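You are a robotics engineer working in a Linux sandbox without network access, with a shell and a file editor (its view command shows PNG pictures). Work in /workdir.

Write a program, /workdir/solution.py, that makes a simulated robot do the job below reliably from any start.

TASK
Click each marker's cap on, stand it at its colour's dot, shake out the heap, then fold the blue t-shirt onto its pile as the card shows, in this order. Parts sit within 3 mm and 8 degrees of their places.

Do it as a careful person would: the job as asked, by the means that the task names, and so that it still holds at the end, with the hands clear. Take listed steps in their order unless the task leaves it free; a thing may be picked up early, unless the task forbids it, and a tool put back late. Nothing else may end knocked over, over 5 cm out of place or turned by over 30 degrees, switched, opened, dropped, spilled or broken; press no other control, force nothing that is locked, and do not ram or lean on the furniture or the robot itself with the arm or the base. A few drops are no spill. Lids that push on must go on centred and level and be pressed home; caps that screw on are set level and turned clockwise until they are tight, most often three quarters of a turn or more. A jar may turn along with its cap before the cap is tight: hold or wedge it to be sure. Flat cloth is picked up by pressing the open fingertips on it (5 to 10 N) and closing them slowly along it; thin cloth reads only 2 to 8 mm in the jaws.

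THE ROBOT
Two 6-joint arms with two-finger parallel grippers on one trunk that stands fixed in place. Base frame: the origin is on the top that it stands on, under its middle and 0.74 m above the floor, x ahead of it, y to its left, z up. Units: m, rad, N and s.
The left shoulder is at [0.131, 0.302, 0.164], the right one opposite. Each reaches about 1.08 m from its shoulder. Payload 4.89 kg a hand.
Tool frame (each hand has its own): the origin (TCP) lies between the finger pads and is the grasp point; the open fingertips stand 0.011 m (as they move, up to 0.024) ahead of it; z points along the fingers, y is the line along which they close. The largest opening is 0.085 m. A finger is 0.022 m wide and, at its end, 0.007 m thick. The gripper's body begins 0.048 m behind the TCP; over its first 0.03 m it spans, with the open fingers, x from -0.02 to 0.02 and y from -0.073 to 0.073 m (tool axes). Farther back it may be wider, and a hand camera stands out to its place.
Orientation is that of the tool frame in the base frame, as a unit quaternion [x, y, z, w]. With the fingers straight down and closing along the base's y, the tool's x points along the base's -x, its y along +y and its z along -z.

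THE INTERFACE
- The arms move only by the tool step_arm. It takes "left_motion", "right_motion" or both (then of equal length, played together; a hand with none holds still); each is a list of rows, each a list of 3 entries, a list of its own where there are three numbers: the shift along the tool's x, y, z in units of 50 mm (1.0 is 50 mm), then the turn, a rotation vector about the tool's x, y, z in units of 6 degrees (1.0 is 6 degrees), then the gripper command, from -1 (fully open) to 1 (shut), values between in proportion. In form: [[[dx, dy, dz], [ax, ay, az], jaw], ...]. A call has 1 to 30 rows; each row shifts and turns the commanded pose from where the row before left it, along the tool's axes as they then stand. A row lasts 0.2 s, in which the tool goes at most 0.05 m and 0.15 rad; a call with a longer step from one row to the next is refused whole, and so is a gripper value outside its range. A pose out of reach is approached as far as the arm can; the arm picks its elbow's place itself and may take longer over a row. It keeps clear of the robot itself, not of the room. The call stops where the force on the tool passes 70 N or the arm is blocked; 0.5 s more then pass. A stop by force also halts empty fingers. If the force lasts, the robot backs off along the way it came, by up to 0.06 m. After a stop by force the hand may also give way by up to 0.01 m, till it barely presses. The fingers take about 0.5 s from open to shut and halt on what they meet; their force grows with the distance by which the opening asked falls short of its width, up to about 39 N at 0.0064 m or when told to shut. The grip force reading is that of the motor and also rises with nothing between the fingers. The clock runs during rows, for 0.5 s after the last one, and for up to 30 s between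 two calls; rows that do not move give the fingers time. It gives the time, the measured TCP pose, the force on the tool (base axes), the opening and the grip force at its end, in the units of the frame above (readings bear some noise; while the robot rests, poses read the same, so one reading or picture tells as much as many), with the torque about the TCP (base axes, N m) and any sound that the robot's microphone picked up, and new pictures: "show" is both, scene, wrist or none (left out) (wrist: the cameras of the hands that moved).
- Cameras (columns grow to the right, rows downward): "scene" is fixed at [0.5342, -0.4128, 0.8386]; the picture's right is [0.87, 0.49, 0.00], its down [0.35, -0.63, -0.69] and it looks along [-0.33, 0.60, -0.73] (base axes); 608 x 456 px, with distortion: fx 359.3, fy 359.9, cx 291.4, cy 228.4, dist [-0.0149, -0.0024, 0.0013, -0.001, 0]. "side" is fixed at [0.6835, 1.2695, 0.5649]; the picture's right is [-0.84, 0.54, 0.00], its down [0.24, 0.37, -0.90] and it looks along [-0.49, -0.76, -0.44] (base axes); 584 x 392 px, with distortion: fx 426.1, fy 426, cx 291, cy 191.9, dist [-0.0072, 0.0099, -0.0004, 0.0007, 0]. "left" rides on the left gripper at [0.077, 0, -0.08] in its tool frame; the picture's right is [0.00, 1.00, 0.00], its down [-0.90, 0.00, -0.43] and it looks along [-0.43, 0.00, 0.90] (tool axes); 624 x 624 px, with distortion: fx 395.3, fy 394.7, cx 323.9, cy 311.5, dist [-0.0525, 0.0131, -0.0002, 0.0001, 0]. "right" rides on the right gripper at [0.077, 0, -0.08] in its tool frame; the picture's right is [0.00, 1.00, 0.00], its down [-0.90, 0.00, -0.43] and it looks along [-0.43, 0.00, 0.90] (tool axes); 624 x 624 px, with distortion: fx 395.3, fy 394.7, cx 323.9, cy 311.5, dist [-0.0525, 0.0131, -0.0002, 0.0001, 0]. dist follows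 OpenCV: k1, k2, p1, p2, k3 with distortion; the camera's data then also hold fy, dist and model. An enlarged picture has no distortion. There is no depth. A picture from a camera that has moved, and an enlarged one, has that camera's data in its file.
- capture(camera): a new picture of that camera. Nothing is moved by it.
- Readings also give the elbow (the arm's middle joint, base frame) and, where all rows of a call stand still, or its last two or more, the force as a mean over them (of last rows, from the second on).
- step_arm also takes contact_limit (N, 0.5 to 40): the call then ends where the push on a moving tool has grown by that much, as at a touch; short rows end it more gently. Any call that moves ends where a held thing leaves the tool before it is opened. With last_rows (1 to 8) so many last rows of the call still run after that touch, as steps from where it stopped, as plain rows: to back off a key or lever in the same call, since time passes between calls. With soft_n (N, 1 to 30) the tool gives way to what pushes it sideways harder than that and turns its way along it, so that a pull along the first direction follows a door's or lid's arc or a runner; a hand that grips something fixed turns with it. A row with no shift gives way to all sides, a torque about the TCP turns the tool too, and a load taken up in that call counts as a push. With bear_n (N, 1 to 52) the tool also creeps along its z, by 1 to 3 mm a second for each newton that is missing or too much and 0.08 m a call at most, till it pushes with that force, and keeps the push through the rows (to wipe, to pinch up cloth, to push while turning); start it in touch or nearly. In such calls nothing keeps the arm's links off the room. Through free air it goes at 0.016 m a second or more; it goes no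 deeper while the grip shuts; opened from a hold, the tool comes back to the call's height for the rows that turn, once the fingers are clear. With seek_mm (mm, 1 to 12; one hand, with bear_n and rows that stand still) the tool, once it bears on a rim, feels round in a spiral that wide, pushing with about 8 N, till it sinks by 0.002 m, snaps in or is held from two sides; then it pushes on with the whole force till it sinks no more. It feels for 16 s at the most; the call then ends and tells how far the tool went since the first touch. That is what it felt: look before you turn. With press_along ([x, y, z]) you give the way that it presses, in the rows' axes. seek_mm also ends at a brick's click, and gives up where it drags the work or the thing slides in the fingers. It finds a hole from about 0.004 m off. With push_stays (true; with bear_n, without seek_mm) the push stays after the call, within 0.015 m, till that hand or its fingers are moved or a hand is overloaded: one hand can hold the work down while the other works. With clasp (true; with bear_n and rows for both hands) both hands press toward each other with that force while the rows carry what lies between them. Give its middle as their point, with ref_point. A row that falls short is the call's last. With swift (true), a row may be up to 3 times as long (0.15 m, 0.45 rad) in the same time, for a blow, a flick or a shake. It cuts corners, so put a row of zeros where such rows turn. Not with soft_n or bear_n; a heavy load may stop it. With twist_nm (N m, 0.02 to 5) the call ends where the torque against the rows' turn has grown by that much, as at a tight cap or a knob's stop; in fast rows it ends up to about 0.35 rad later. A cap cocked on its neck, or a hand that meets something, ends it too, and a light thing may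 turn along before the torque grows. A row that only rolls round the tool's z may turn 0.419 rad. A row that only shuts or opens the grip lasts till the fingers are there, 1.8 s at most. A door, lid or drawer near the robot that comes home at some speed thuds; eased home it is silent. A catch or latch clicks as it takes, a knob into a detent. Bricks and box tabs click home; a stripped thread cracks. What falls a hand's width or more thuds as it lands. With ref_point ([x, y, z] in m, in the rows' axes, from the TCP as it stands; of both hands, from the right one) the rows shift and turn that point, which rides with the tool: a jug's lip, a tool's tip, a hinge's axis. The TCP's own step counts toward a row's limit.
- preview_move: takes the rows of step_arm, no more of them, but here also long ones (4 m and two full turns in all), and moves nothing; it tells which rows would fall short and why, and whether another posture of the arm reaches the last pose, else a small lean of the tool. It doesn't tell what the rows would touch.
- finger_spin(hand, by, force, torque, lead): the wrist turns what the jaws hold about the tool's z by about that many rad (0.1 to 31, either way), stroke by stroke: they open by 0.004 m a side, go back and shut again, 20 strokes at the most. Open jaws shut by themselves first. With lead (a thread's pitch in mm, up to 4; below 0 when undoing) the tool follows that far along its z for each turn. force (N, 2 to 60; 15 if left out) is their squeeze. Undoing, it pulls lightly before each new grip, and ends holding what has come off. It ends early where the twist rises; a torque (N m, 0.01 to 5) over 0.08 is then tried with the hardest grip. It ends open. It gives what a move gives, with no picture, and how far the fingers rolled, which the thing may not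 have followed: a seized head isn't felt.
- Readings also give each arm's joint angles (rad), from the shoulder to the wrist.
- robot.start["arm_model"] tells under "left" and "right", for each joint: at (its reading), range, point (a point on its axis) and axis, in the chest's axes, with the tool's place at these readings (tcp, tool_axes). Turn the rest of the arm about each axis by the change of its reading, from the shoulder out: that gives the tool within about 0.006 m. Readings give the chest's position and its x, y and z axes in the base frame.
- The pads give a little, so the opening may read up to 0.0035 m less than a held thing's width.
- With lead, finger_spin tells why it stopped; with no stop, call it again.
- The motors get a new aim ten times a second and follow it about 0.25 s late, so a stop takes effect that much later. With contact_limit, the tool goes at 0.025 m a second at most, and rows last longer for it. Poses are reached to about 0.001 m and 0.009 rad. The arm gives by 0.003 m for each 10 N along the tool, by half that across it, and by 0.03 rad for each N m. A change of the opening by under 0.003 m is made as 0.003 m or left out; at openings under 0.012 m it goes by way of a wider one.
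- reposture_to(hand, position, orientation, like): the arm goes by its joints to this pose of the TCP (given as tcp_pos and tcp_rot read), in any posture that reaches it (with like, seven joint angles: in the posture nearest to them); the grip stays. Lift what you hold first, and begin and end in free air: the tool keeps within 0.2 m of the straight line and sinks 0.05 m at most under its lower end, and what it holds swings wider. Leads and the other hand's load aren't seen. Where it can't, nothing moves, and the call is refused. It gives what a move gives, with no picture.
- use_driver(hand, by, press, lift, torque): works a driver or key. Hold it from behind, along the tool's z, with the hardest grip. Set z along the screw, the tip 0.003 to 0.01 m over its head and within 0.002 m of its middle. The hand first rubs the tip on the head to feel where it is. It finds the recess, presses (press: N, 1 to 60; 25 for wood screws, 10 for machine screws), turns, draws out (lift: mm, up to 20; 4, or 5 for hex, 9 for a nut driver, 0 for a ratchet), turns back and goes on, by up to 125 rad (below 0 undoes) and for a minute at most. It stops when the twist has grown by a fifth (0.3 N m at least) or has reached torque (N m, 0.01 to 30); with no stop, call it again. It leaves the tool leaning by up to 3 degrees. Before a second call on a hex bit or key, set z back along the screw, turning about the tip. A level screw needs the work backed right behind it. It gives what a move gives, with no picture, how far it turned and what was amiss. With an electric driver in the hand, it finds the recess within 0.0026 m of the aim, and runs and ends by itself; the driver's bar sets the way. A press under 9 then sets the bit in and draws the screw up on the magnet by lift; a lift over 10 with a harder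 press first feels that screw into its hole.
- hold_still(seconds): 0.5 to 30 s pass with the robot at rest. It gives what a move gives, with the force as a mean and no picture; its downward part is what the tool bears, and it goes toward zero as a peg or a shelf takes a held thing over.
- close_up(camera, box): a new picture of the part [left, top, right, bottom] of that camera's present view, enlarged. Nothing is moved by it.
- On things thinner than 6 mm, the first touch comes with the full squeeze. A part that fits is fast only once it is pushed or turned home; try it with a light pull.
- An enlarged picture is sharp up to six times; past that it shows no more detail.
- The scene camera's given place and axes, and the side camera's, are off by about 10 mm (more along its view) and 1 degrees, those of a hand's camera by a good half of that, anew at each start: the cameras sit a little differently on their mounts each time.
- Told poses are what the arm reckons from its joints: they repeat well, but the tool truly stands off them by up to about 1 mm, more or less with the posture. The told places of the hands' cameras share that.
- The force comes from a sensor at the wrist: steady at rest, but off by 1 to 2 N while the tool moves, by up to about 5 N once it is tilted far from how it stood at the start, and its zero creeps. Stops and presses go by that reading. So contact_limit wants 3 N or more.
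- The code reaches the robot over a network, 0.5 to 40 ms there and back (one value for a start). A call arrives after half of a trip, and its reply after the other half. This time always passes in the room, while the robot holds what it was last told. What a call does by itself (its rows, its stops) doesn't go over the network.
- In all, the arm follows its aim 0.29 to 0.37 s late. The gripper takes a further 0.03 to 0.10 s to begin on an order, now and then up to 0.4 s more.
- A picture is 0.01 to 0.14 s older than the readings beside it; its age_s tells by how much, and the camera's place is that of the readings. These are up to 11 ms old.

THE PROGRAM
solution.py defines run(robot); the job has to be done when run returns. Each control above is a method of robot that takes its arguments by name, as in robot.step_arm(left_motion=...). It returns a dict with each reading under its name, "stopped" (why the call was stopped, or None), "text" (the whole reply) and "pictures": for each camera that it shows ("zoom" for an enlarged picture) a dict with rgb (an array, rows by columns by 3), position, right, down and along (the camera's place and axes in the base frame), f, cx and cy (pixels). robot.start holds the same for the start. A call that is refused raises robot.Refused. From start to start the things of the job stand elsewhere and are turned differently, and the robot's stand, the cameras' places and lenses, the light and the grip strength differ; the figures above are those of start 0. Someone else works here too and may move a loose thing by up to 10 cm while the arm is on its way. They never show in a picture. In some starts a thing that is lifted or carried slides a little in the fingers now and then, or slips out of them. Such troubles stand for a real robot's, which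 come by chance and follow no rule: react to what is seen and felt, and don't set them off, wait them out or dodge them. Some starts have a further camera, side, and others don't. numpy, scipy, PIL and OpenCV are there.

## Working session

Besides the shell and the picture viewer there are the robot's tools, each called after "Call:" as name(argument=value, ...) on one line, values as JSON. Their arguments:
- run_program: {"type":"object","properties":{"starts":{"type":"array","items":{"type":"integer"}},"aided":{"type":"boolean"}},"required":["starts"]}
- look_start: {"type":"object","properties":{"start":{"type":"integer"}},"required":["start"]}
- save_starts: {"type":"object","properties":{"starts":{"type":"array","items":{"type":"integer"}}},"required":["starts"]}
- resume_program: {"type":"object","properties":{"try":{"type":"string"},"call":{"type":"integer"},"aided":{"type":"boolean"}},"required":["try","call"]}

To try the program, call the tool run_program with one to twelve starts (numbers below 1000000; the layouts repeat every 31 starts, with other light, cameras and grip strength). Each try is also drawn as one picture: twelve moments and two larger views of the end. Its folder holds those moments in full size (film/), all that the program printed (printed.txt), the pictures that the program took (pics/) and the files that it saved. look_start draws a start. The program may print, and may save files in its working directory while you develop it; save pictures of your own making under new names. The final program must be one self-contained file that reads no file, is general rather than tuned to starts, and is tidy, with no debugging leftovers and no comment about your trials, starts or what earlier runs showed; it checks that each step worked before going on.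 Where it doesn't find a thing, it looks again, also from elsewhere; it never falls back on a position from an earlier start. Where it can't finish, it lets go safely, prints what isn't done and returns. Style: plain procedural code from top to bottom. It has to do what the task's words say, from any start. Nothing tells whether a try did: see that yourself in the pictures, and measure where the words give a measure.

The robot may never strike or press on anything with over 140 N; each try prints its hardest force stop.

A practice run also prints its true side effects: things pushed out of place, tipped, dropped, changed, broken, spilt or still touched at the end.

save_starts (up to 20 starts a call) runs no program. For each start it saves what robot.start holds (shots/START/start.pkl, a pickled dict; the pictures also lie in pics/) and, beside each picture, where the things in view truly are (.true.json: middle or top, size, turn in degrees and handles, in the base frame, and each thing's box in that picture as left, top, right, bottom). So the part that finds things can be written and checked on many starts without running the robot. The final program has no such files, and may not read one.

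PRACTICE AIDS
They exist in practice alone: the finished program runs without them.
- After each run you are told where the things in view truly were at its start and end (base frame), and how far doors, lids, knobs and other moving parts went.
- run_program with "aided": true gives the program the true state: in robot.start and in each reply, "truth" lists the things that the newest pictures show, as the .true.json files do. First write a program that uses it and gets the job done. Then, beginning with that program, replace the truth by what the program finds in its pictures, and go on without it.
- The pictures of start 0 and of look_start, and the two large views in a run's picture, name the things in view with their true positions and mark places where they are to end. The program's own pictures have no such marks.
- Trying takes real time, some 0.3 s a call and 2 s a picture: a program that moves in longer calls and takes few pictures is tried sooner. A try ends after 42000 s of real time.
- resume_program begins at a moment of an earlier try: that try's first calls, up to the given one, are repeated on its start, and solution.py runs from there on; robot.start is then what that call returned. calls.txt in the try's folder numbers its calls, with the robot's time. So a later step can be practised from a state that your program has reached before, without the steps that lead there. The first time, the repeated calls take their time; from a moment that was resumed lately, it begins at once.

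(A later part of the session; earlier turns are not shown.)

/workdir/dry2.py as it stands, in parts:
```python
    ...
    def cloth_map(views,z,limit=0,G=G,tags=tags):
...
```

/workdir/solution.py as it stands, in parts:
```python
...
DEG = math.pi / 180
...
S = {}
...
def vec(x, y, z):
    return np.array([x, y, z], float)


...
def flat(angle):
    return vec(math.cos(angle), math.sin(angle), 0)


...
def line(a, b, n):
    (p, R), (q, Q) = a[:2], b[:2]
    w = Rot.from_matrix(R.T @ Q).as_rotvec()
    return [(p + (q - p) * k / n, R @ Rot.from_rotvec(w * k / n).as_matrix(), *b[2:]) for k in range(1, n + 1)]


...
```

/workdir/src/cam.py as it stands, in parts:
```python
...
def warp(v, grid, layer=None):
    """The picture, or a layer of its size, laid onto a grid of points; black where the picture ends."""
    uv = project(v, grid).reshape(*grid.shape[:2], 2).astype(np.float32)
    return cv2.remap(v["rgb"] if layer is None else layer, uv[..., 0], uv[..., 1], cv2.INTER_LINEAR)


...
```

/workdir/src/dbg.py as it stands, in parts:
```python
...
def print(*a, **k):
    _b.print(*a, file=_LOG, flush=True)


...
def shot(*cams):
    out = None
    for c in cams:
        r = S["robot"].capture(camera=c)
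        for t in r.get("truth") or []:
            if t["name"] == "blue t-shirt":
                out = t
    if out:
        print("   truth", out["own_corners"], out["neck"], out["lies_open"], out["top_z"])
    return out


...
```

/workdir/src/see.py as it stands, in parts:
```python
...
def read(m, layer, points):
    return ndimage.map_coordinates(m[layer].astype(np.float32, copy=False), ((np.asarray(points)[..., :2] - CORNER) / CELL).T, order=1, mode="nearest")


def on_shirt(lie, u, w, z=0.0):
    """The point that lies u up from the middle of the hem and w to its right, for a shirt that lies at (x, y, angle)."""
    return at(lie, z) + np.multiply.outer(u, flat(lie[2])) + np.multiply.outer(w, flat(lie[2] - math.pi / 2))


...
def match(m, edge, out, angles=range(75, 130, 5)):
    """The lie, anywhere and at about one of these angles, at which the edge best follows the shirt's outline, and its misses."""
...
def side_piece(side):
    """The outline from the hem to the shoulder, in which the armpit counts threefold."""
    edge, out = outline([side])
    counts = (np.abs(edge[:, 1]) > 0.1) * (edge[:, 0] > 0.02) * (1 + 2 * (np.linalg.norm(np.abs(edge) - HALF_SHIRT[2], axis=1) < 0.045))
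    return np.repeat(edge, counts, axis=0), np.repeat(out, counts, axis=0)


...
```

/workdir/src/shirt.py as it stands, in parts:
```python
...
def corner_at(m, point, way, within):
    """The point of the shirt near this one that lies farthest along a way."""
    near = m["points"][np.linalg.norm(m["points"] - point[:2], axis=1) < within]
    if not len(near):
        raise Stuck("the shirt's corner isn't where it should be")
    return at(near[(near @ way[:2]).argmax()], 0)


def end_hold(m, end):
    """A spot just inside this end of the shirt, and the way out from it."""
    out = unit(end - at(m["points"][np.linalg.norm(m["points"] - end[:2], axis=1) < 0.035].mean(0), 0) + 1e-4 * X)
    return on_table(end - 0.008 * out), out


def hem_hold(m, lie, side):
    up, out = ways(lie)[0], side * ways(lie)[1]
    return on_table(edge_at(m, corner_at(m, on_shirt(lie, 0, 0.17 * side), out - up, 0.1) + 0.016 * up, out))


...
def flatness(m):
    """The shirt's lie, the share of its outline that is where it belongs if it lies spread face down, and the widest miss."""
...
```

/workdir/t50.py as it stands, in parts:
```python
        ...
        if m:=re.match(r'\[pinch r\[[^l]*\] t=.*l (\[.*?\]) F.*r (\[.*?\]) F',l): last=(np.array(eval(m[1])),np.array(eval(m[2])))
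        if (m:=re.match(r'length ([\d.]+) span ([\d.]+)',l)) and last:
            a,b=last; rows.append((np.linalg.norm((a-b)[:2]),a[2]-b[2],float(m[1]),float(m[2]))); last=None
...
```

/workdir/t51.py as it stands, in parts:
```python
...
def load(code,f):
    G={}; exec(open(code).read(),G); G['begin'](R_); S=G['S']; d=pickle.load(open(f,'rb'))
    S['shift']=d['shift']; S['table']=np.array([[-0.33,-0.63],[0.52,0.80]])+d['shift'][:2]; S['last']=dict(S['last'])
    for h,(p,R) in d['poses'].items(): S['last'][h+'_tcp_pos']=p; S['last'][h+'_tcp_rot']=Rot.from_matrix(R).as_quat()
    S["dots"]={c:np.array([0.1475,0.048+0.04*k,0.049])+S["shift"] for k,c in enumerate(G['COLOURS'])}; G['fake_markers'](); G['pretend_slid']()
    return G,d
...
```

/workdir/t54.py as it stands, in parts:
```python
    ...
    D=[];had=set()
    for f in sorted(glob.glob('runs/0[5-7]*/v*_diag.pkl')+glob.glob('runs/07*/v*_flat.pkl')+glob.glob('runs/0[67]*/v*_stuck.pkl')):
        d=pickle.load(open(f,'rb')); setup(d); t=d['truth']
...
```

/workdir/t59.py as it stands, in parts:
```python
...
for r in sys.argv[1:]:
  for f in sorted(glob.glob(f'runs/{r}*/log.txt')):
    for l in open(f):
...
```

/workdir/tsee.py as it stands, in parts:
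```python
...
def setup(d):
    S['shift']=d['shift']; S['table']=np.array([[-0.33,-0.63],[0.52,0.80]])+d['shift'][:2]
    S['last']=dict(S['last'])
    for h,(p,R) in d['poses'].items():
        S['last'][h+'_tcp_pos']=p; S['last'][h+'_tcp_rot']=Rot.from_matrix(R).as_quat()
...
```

View /workdir/tmp/a.png

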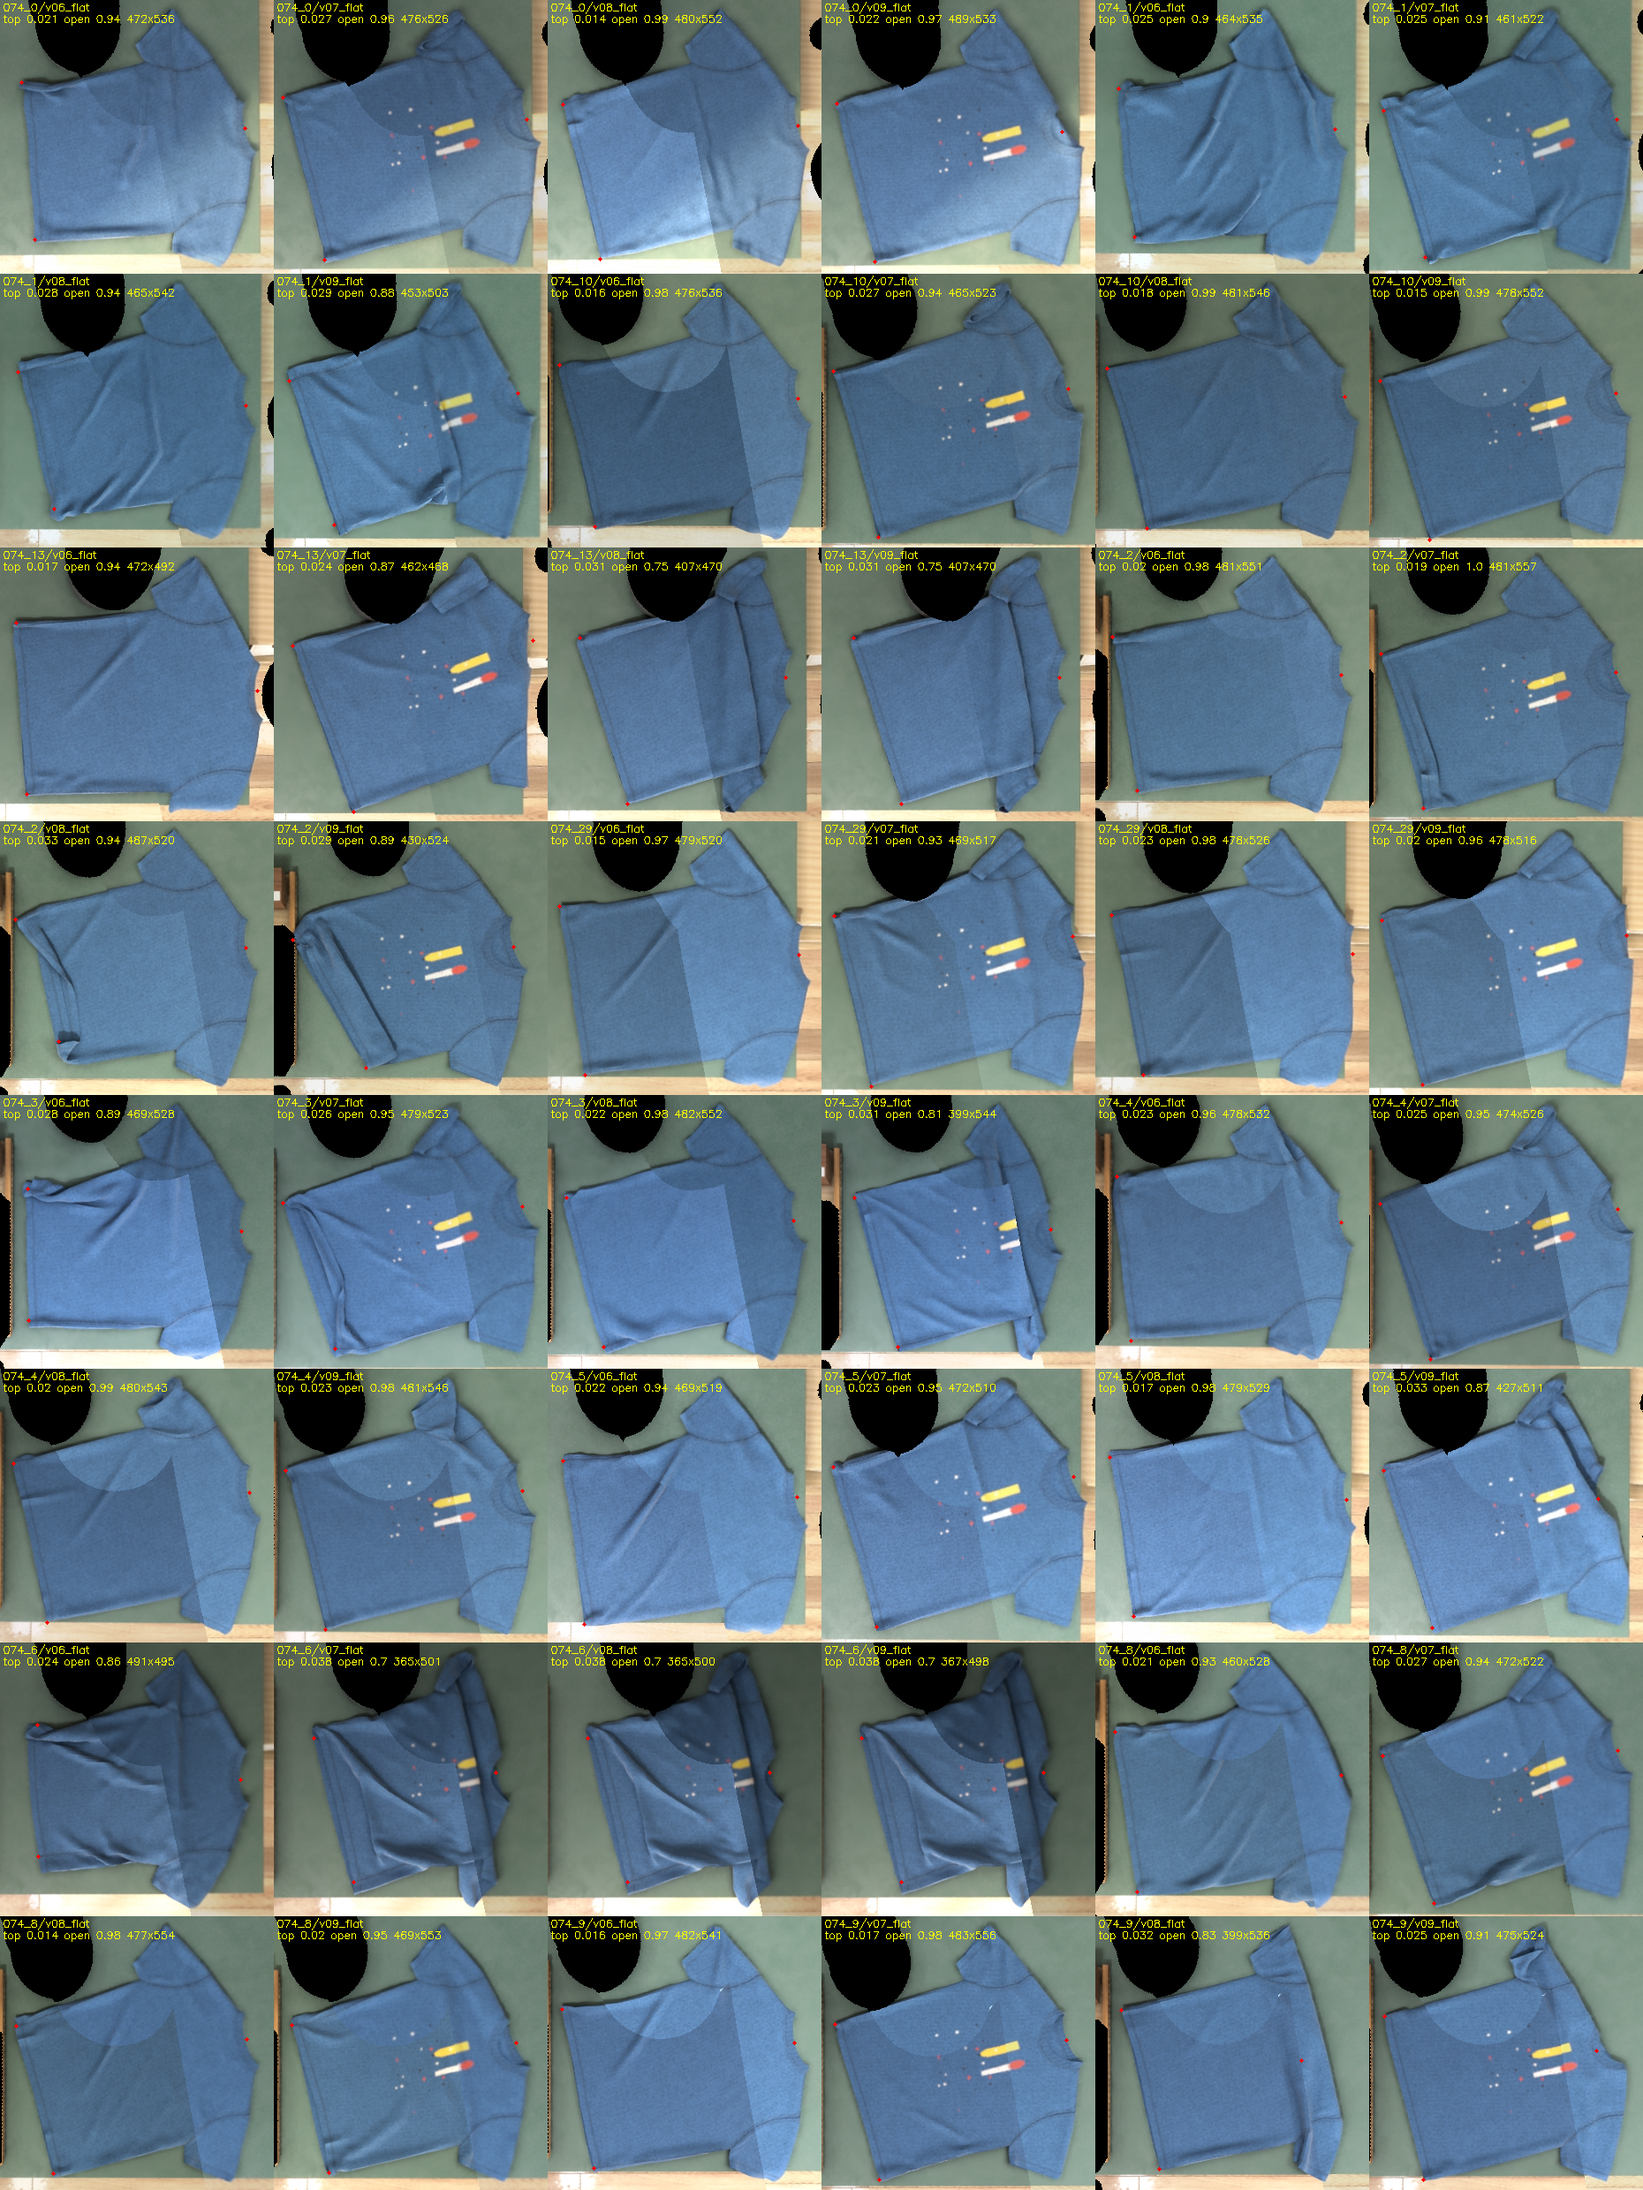

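```bash
cd /workdir && cat tsee.py | head -30; cat > t62.py <<'E'
from tsee import *
import os,re
n=205; ims=[]
for r in sys.argv[1:]:
  for dr in sorted(glob.glob(f'runs/{r}*')):
    fs=sorted(glob.glob(dr+'/v*.pkl')); k=next((i for i,f in enumerate(fs) if f.endswith('_flat.pkl')),None)
    if k is None: continue
    log=open(dr+'/log.txt').read(); pin=re.findall(r'\[pinch r\[(.*?)\] l.*?\| r .*? w([\d.]+)',log)[0]
    for f in fs[k-1:k+1]:
        d=pickle.load(open(f,'rb')); setup(d); m=cloth_map(d['views'],0.003); t=d['truth']
        side=1 if 'diag' in f else -1
        lie,e=match(m,*side_piece(side))
        try: spot=hem_hold(m,lie,side)
        except Exception: spot=on_shirt(lie,0,0.17*side)
        c=spot[:2]+[-0.025*side,0.04]; half=0.075
        g=np.dstack([*np.meshgrid(c[0]+np.linspace(-half,half,n),c[1]+np.linspace(-half,half,n),indexing='ij'),np.full((n,n),0.003)])
        im=np.ascontiguousarray(warp(d['views'][1],g)[:,:,::-1]); im=cv2.convertScaleAbs(im,alpha=1.5,beta=-20)
        px=lambda p: tuple(int(x) for x in (((np.array(p[:2])-c)/half/2+0.5)*n)[::-1])
        if side>0: cv2.circle(im,px(spot),2,(0,255,255),-1)
        for p in t['own_corners'][:2]: cv2.circle(im,px(p),2,(0,0,255),-1)
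        cv2.putText(im,f[5:-4].replace('start','')+('' if side>0 else f' {flatness(m)[1]:.2f}'),(3,12),0,0.4,(0,255,255),1)
        if side>0: cv2.putText(im,f'{pin}',(3,n-5),0,0.4,(0,255,255),1)
        ims.append(im)
W=8; ims+=[np.zeros((n,n,3),np.uint8)]*(-len(ims)%W)
cv2.imwrite('tmp/a.png',np.vstack([np.hstack(ims[i:i+W]) for i in range(0,len(ims),W)]))
E
python t62.py 073 074 077
```

```text
import sys, pickle, numpy as np, time, glob, cv2
from tools import sheet
G={}
exec(''.join(open('src/'+f).read() for f in ['base.py','kin.py','cam.py','rods.py','markers.py','cloth.py','see.py']),G)
globals().update(G)
np.set_printoptions(precision=3,suppress=True,linewidth=200)
class R_: start=pickle.load(open('shots/0/start.pkl','rb'))
begin(R_)
def setup(d):
    S['shift']=d['shift']; S['table']=np.array([[-0.33,-0.63],[0.52,0.80]])+d['shift'][:2]
    S['last']=dict(S['last'])
    for h,(p,R) in d['poses'].items():
        S['last'][h+'_tcp_pos']=p; S['last'][h+'_tcp_rot']=Rot.from_matrix(R).as_quat()
def draw(m,marks=(),text='',box=None):
    im=np.ascontiguousarray(m['rgb'][:,:,::-1]); im[(np.abs(m['outside'])<0.0012)&m['seen']]=(255,255,255)
    for pts,col in marks:
        for p in np.reshape(pts,(-1,3)): cv2.circle(im,tuple(((p[:2]-CORNER)/CELL).round().astype(int)[::-1].tolist()),1,col,-1)
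    lo=((np.array(box or [-0.1,0.18])+[0,S['shift'][1]]-CORNER)/CELL).astype(int)
    im=im[lo[0]:lo[0]+360,lo[1]:lo[1]+340].copy()
    for k,t in enumerate(text.split('\n')): cv2.putText(im,t,(3,13+14*k),0,0.42,(0,255,255),1)
    return im
if __name__=='__main__':
    ims=[]
    for f in [f for a in sys.argv[1:] for f in sorted(glob.glob(a))]:
        d=pickle.load(open(f,'rb')); setup(d)
        views=d.get('views') or [dict(d['v'],hidden=hidden_in(d['v'],True))]
        t=time.time(); m=cloth_map(views,0.003); t1=time.time()
        if m is None: print(f,'none'); continue
        res=[(match(m,*side_piece(s)),s) for s in (1,-1)]
        (lie,miss),s=max(res,key=lambda r:agreement(r[0][1],0.008))Traceback (most recent call last):
  File "/workdir/t62.py", line 21, in <module>
    cv2.putText(im,f[5:-4].replace('start','')+('' if side>0 else f' {flatness(m)[1]:.2f}'),(3,12),0,0.4,(0,255,255),1)
                                                                      ^^^^^^^^
NameError: name 'flatness' is not defined
```

View /workdir/tmp/a.png

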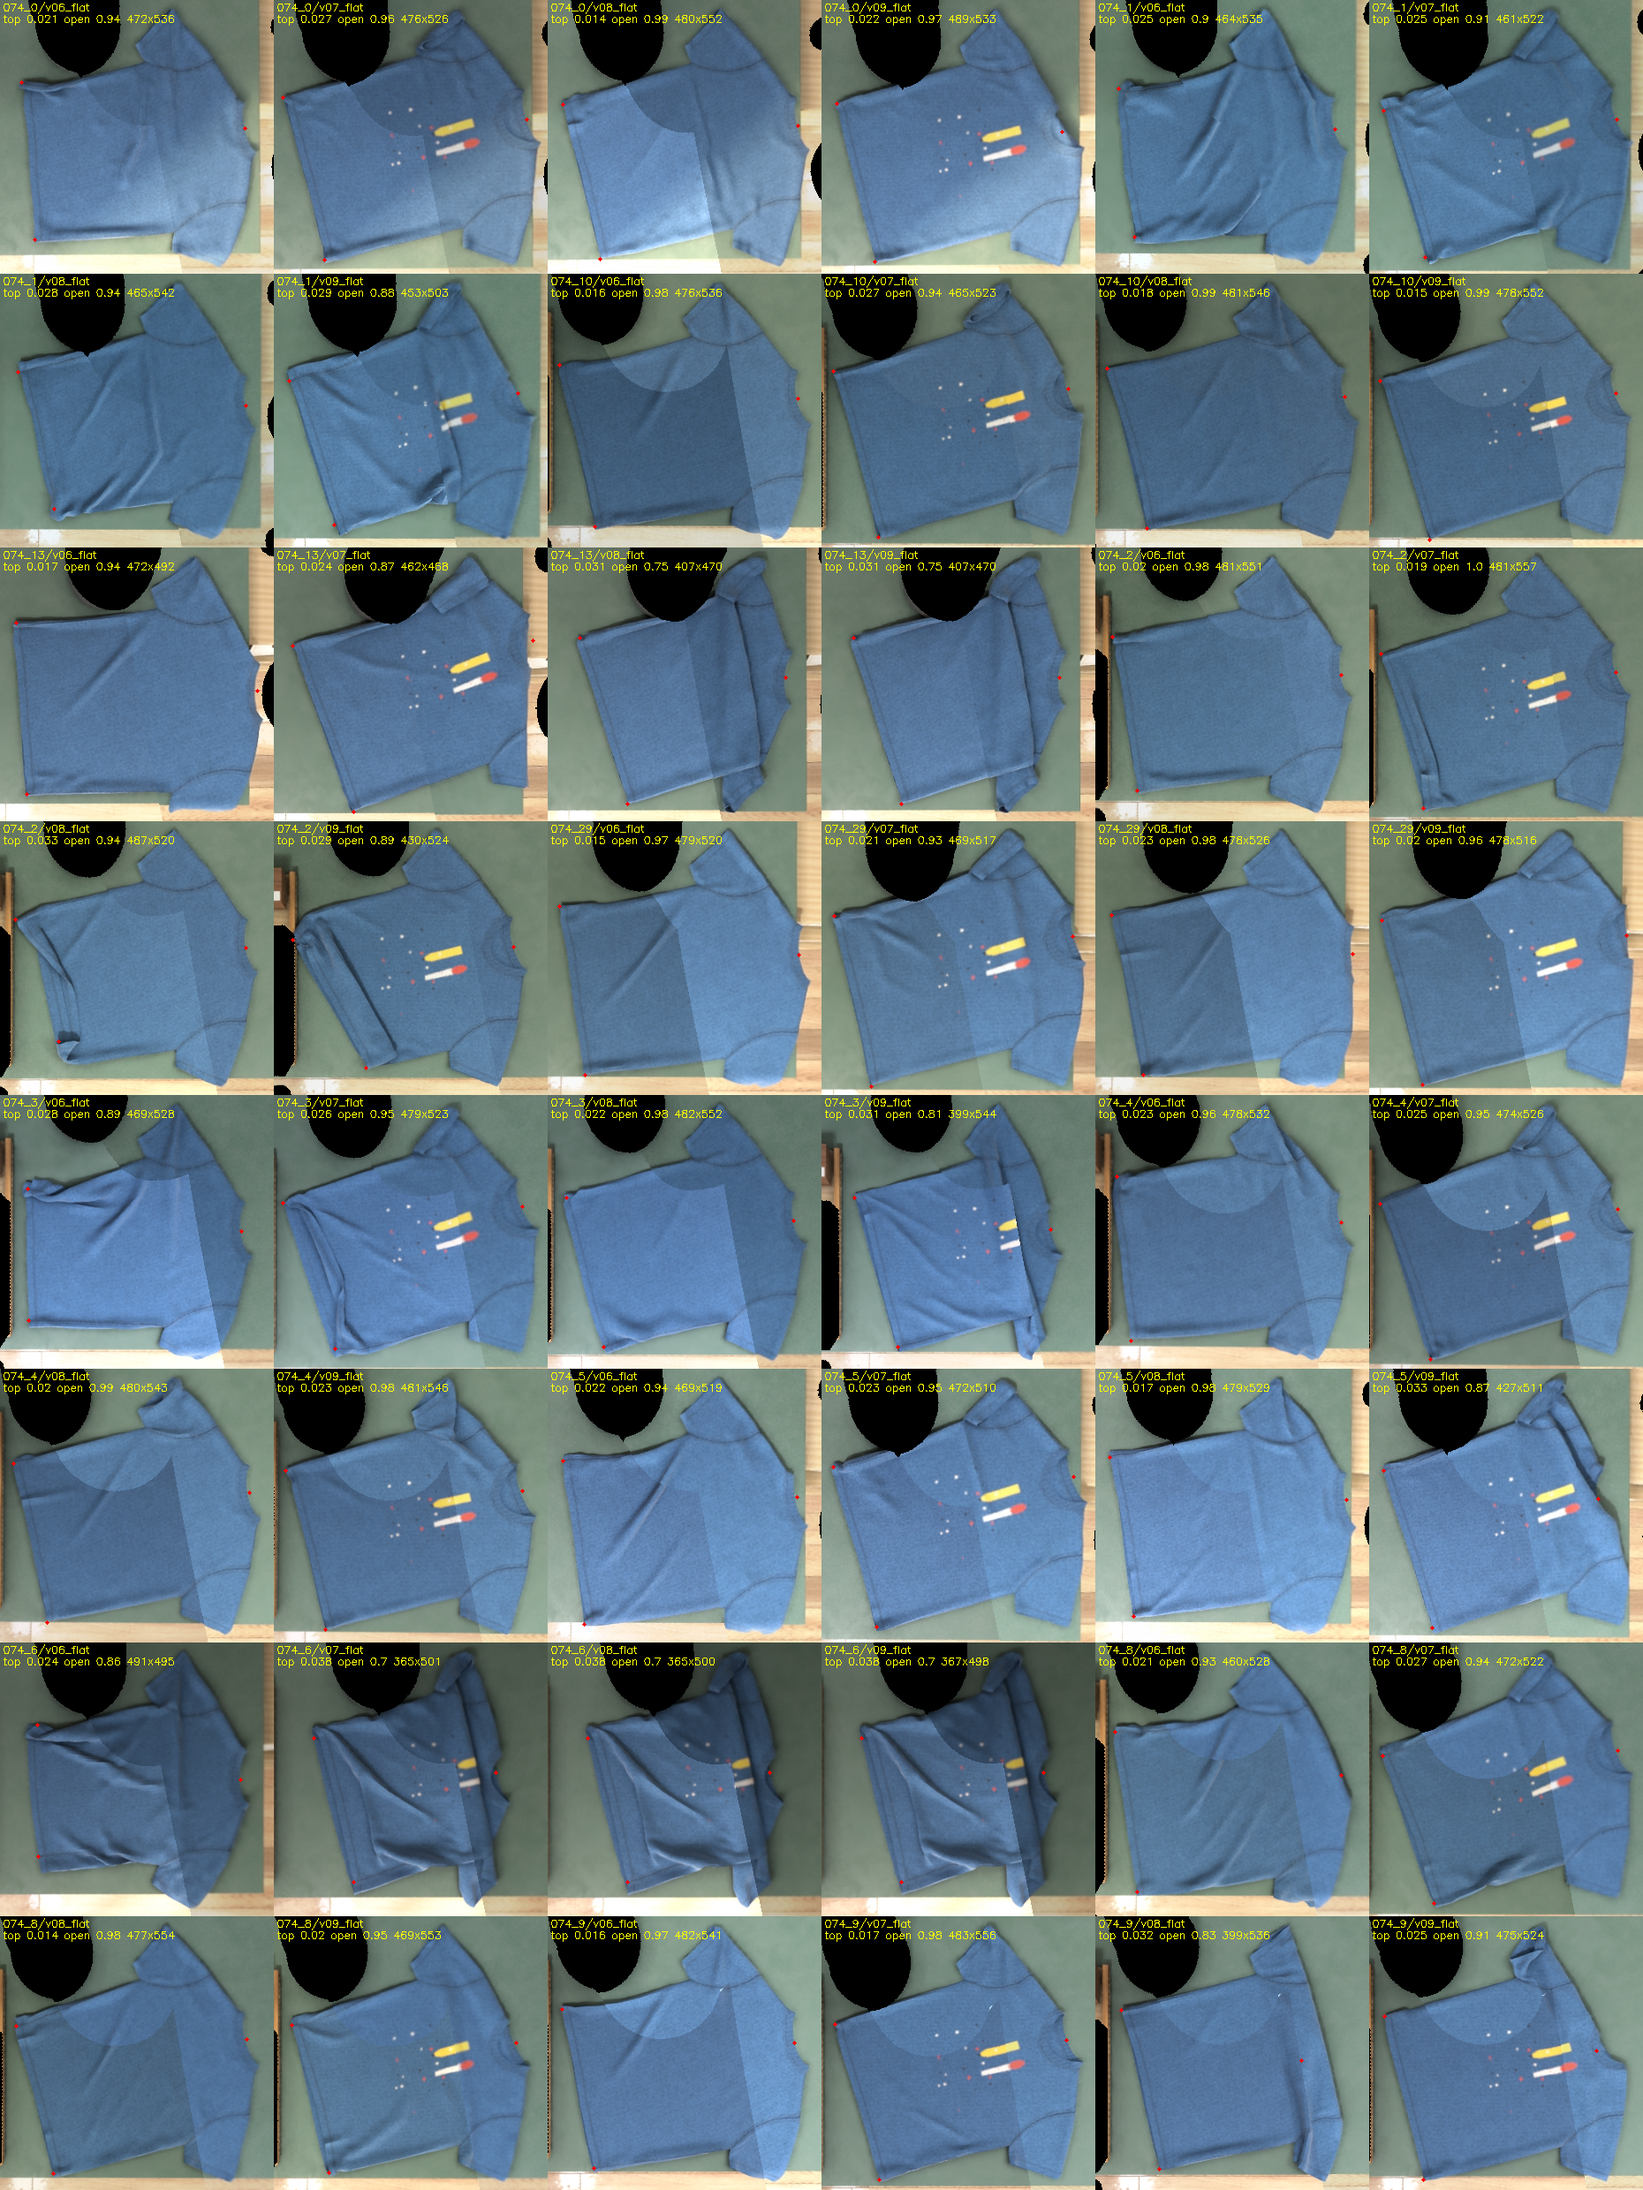

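```bash
cd /workdir && sed -i "s/'cloth.py','see.py'\]/'cloth.py','see.py','shirt.py']/" tsee.py && python t62.py 073 074 077 && python -c "
import cv2; print(cv2.imread('tmp/a.png').shape)"
```

```text
(1640, 1640, 3)
```

View /workdir/tmp/a.png

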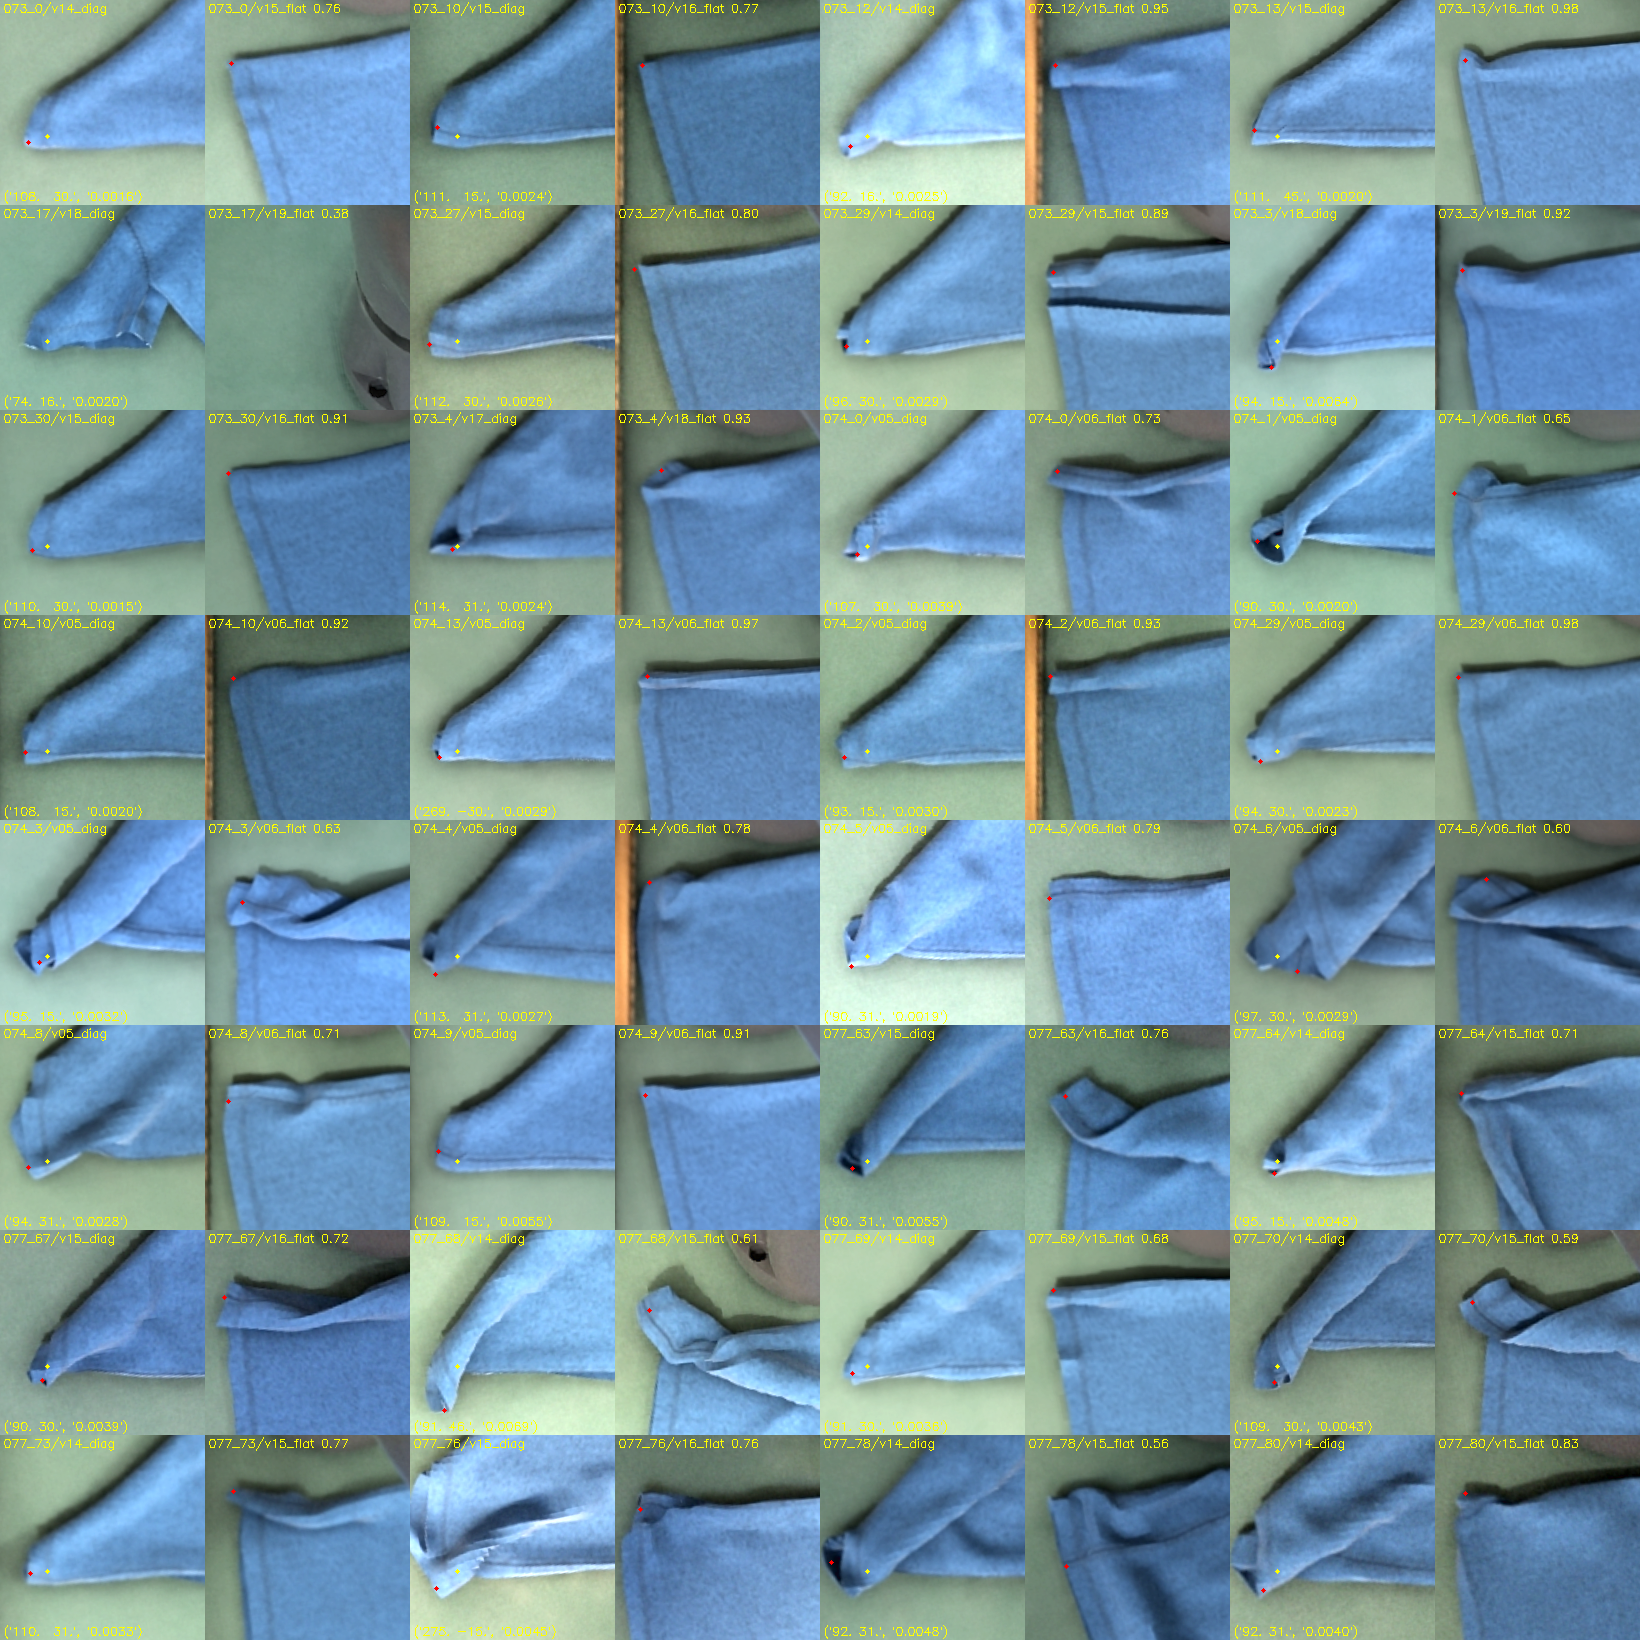

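```bash
cd /workdir && diff <(sed -n '/^def hanging_length/,/^def best_lie/p' runs/073_start0/solution.py) <(sed -n '/^def hanging_length/,/^def best_lie/p' src/shirt.py); cat > t63.py <<'E'
from tsee import *
import os,re
n=205; ims=[]
for r in sys.argv[1:]:
  for dr in sorted(glob.glob(f'runs/{r}*')):
    fs=sorted(glob.glob(dr+'/v*.pkl')); k=next((i for i,f in enumerate(fs) if f.endswith('_flat.pkl')),None)
    if k is None: continue
    log=open(dr+'/log.txt').read().split('[flat]')[0]; pin=re.findall(r'\[pinch r\[([^\]]*)\] cost.*?\| r .*? w([\d.]+)',log)[-1]
    L=re.findall(r'length ([\d.]+) span ([\d.]+)',log)[-1]
    for f in fs[k-2:k]:
        d=pickle.load(open(f,'rb')); setup(d); m=cloth_map(d['views'],0.005); t=d['truth']
        if 'tail' in f:
            spot,out=end_hold(m, corner_at(m, vec(1.35, 0.30+max(S['shift'][1],0), 0), -flat(110*DEG), 1))
        else:
            lie,e=match(m,*side_piece(1)); spot=hem_hold(m,lie,1)
        c=spot[:2]+[-0.025,0.06]; half=0.095
        g=np.dstack([*np.meshgrid(c[0]+np.linspace(-half,half,n),c[1]+np.linspace(-half,half,n),indexing='ij'),np.full((n,n),0.003)])
        im=np.ascontiguousarray(warp(d['views'][-1],g)[:,:,::-1]); im=cv2.convertScaleAbs(im,alpha=1.4,beta=-20)
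        px=lambda p: tuple(int(x) for x in (((np.array(p[:2])-c)/half/2+0.5)*n)[::-1])
        cv2.circle(im,px(spot),2,(0,255,255),-1)
        if 'tail' in f: cv2.line(im,px(spot-0.014*out),px(spot+0.014*out),(0,255,255),1)
        for p in (t or {}).get('own_corners',[])[:2]: cv2.circle(im,px(p),2,(0,0,255),-1)
        cv2.putText(im,f[5:-4].replace('start',''),(3,12),0,0.4,(0,0,0),1)
        cv2.putText(im,f'{pin}' if 'tail' in f else f'L{float(L[0]):.3f} span{float(L[1]):.3f}',(3,n-5),0,0.4,(0,0,0),1)
        ims.append(im)
W=8; ims+=[np.zeros((n,n,3),np.uint8)]*(-len(ims)%W)
cv2.imwrite('tmp/a.png',np.vstack([np.hstack(ims[i:i+W]) for i in range(0,len(ims),W)]))
E
python t63.py 073 074 077 && echo ok
```

```text
28,29c28,32
<     shake(["left"], 0.10, 3)
<     length = hanging_length()
---
>     for _ in range(2):
>         shake(["left"], 0.10, 3)
>         length = hanging_length()
>         if length > 0.42:
>             break
39c42,43
<     slack = over_the_edge(length - 0.05, 0.37)
---
>     span = 0.075 + 0.69 * np.linalg.norm((tip_of("left") - spot)[:2]) + 0.9 * tip_of("left")[2]
>     slack = over_the_edge(span - 0.04, 0.37)
42,45c46,49
<     follow(plan({"right": [slack["right"]], "left": [slack["left"] + 0.2 * Y]}), step=0.005, contact_limit=3)
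<     span = np.linalg.norm(tip_of("left") - tip_of("right")) - 0.012
<     print("length", length, "span", span)  #D
<     follow(plan({h: [p] for h, p in over_the_edge(span, 0.37).items()}))
---
>     if follow(plan({h: [p] for h, p in over_the_edge(span, 0.37).items()}), step=0.004, contact_limit=3)["stopped"]:
>         span = np.linalg.norm(tip_of("left") - tip_of("right")) - 0.015
>         follow(plan({h: [p] for h, p in over_the_edge(span, 0.37).items()}))
>     print("length", length, "span", span, force("left"), force("right"))  #D
ok
```

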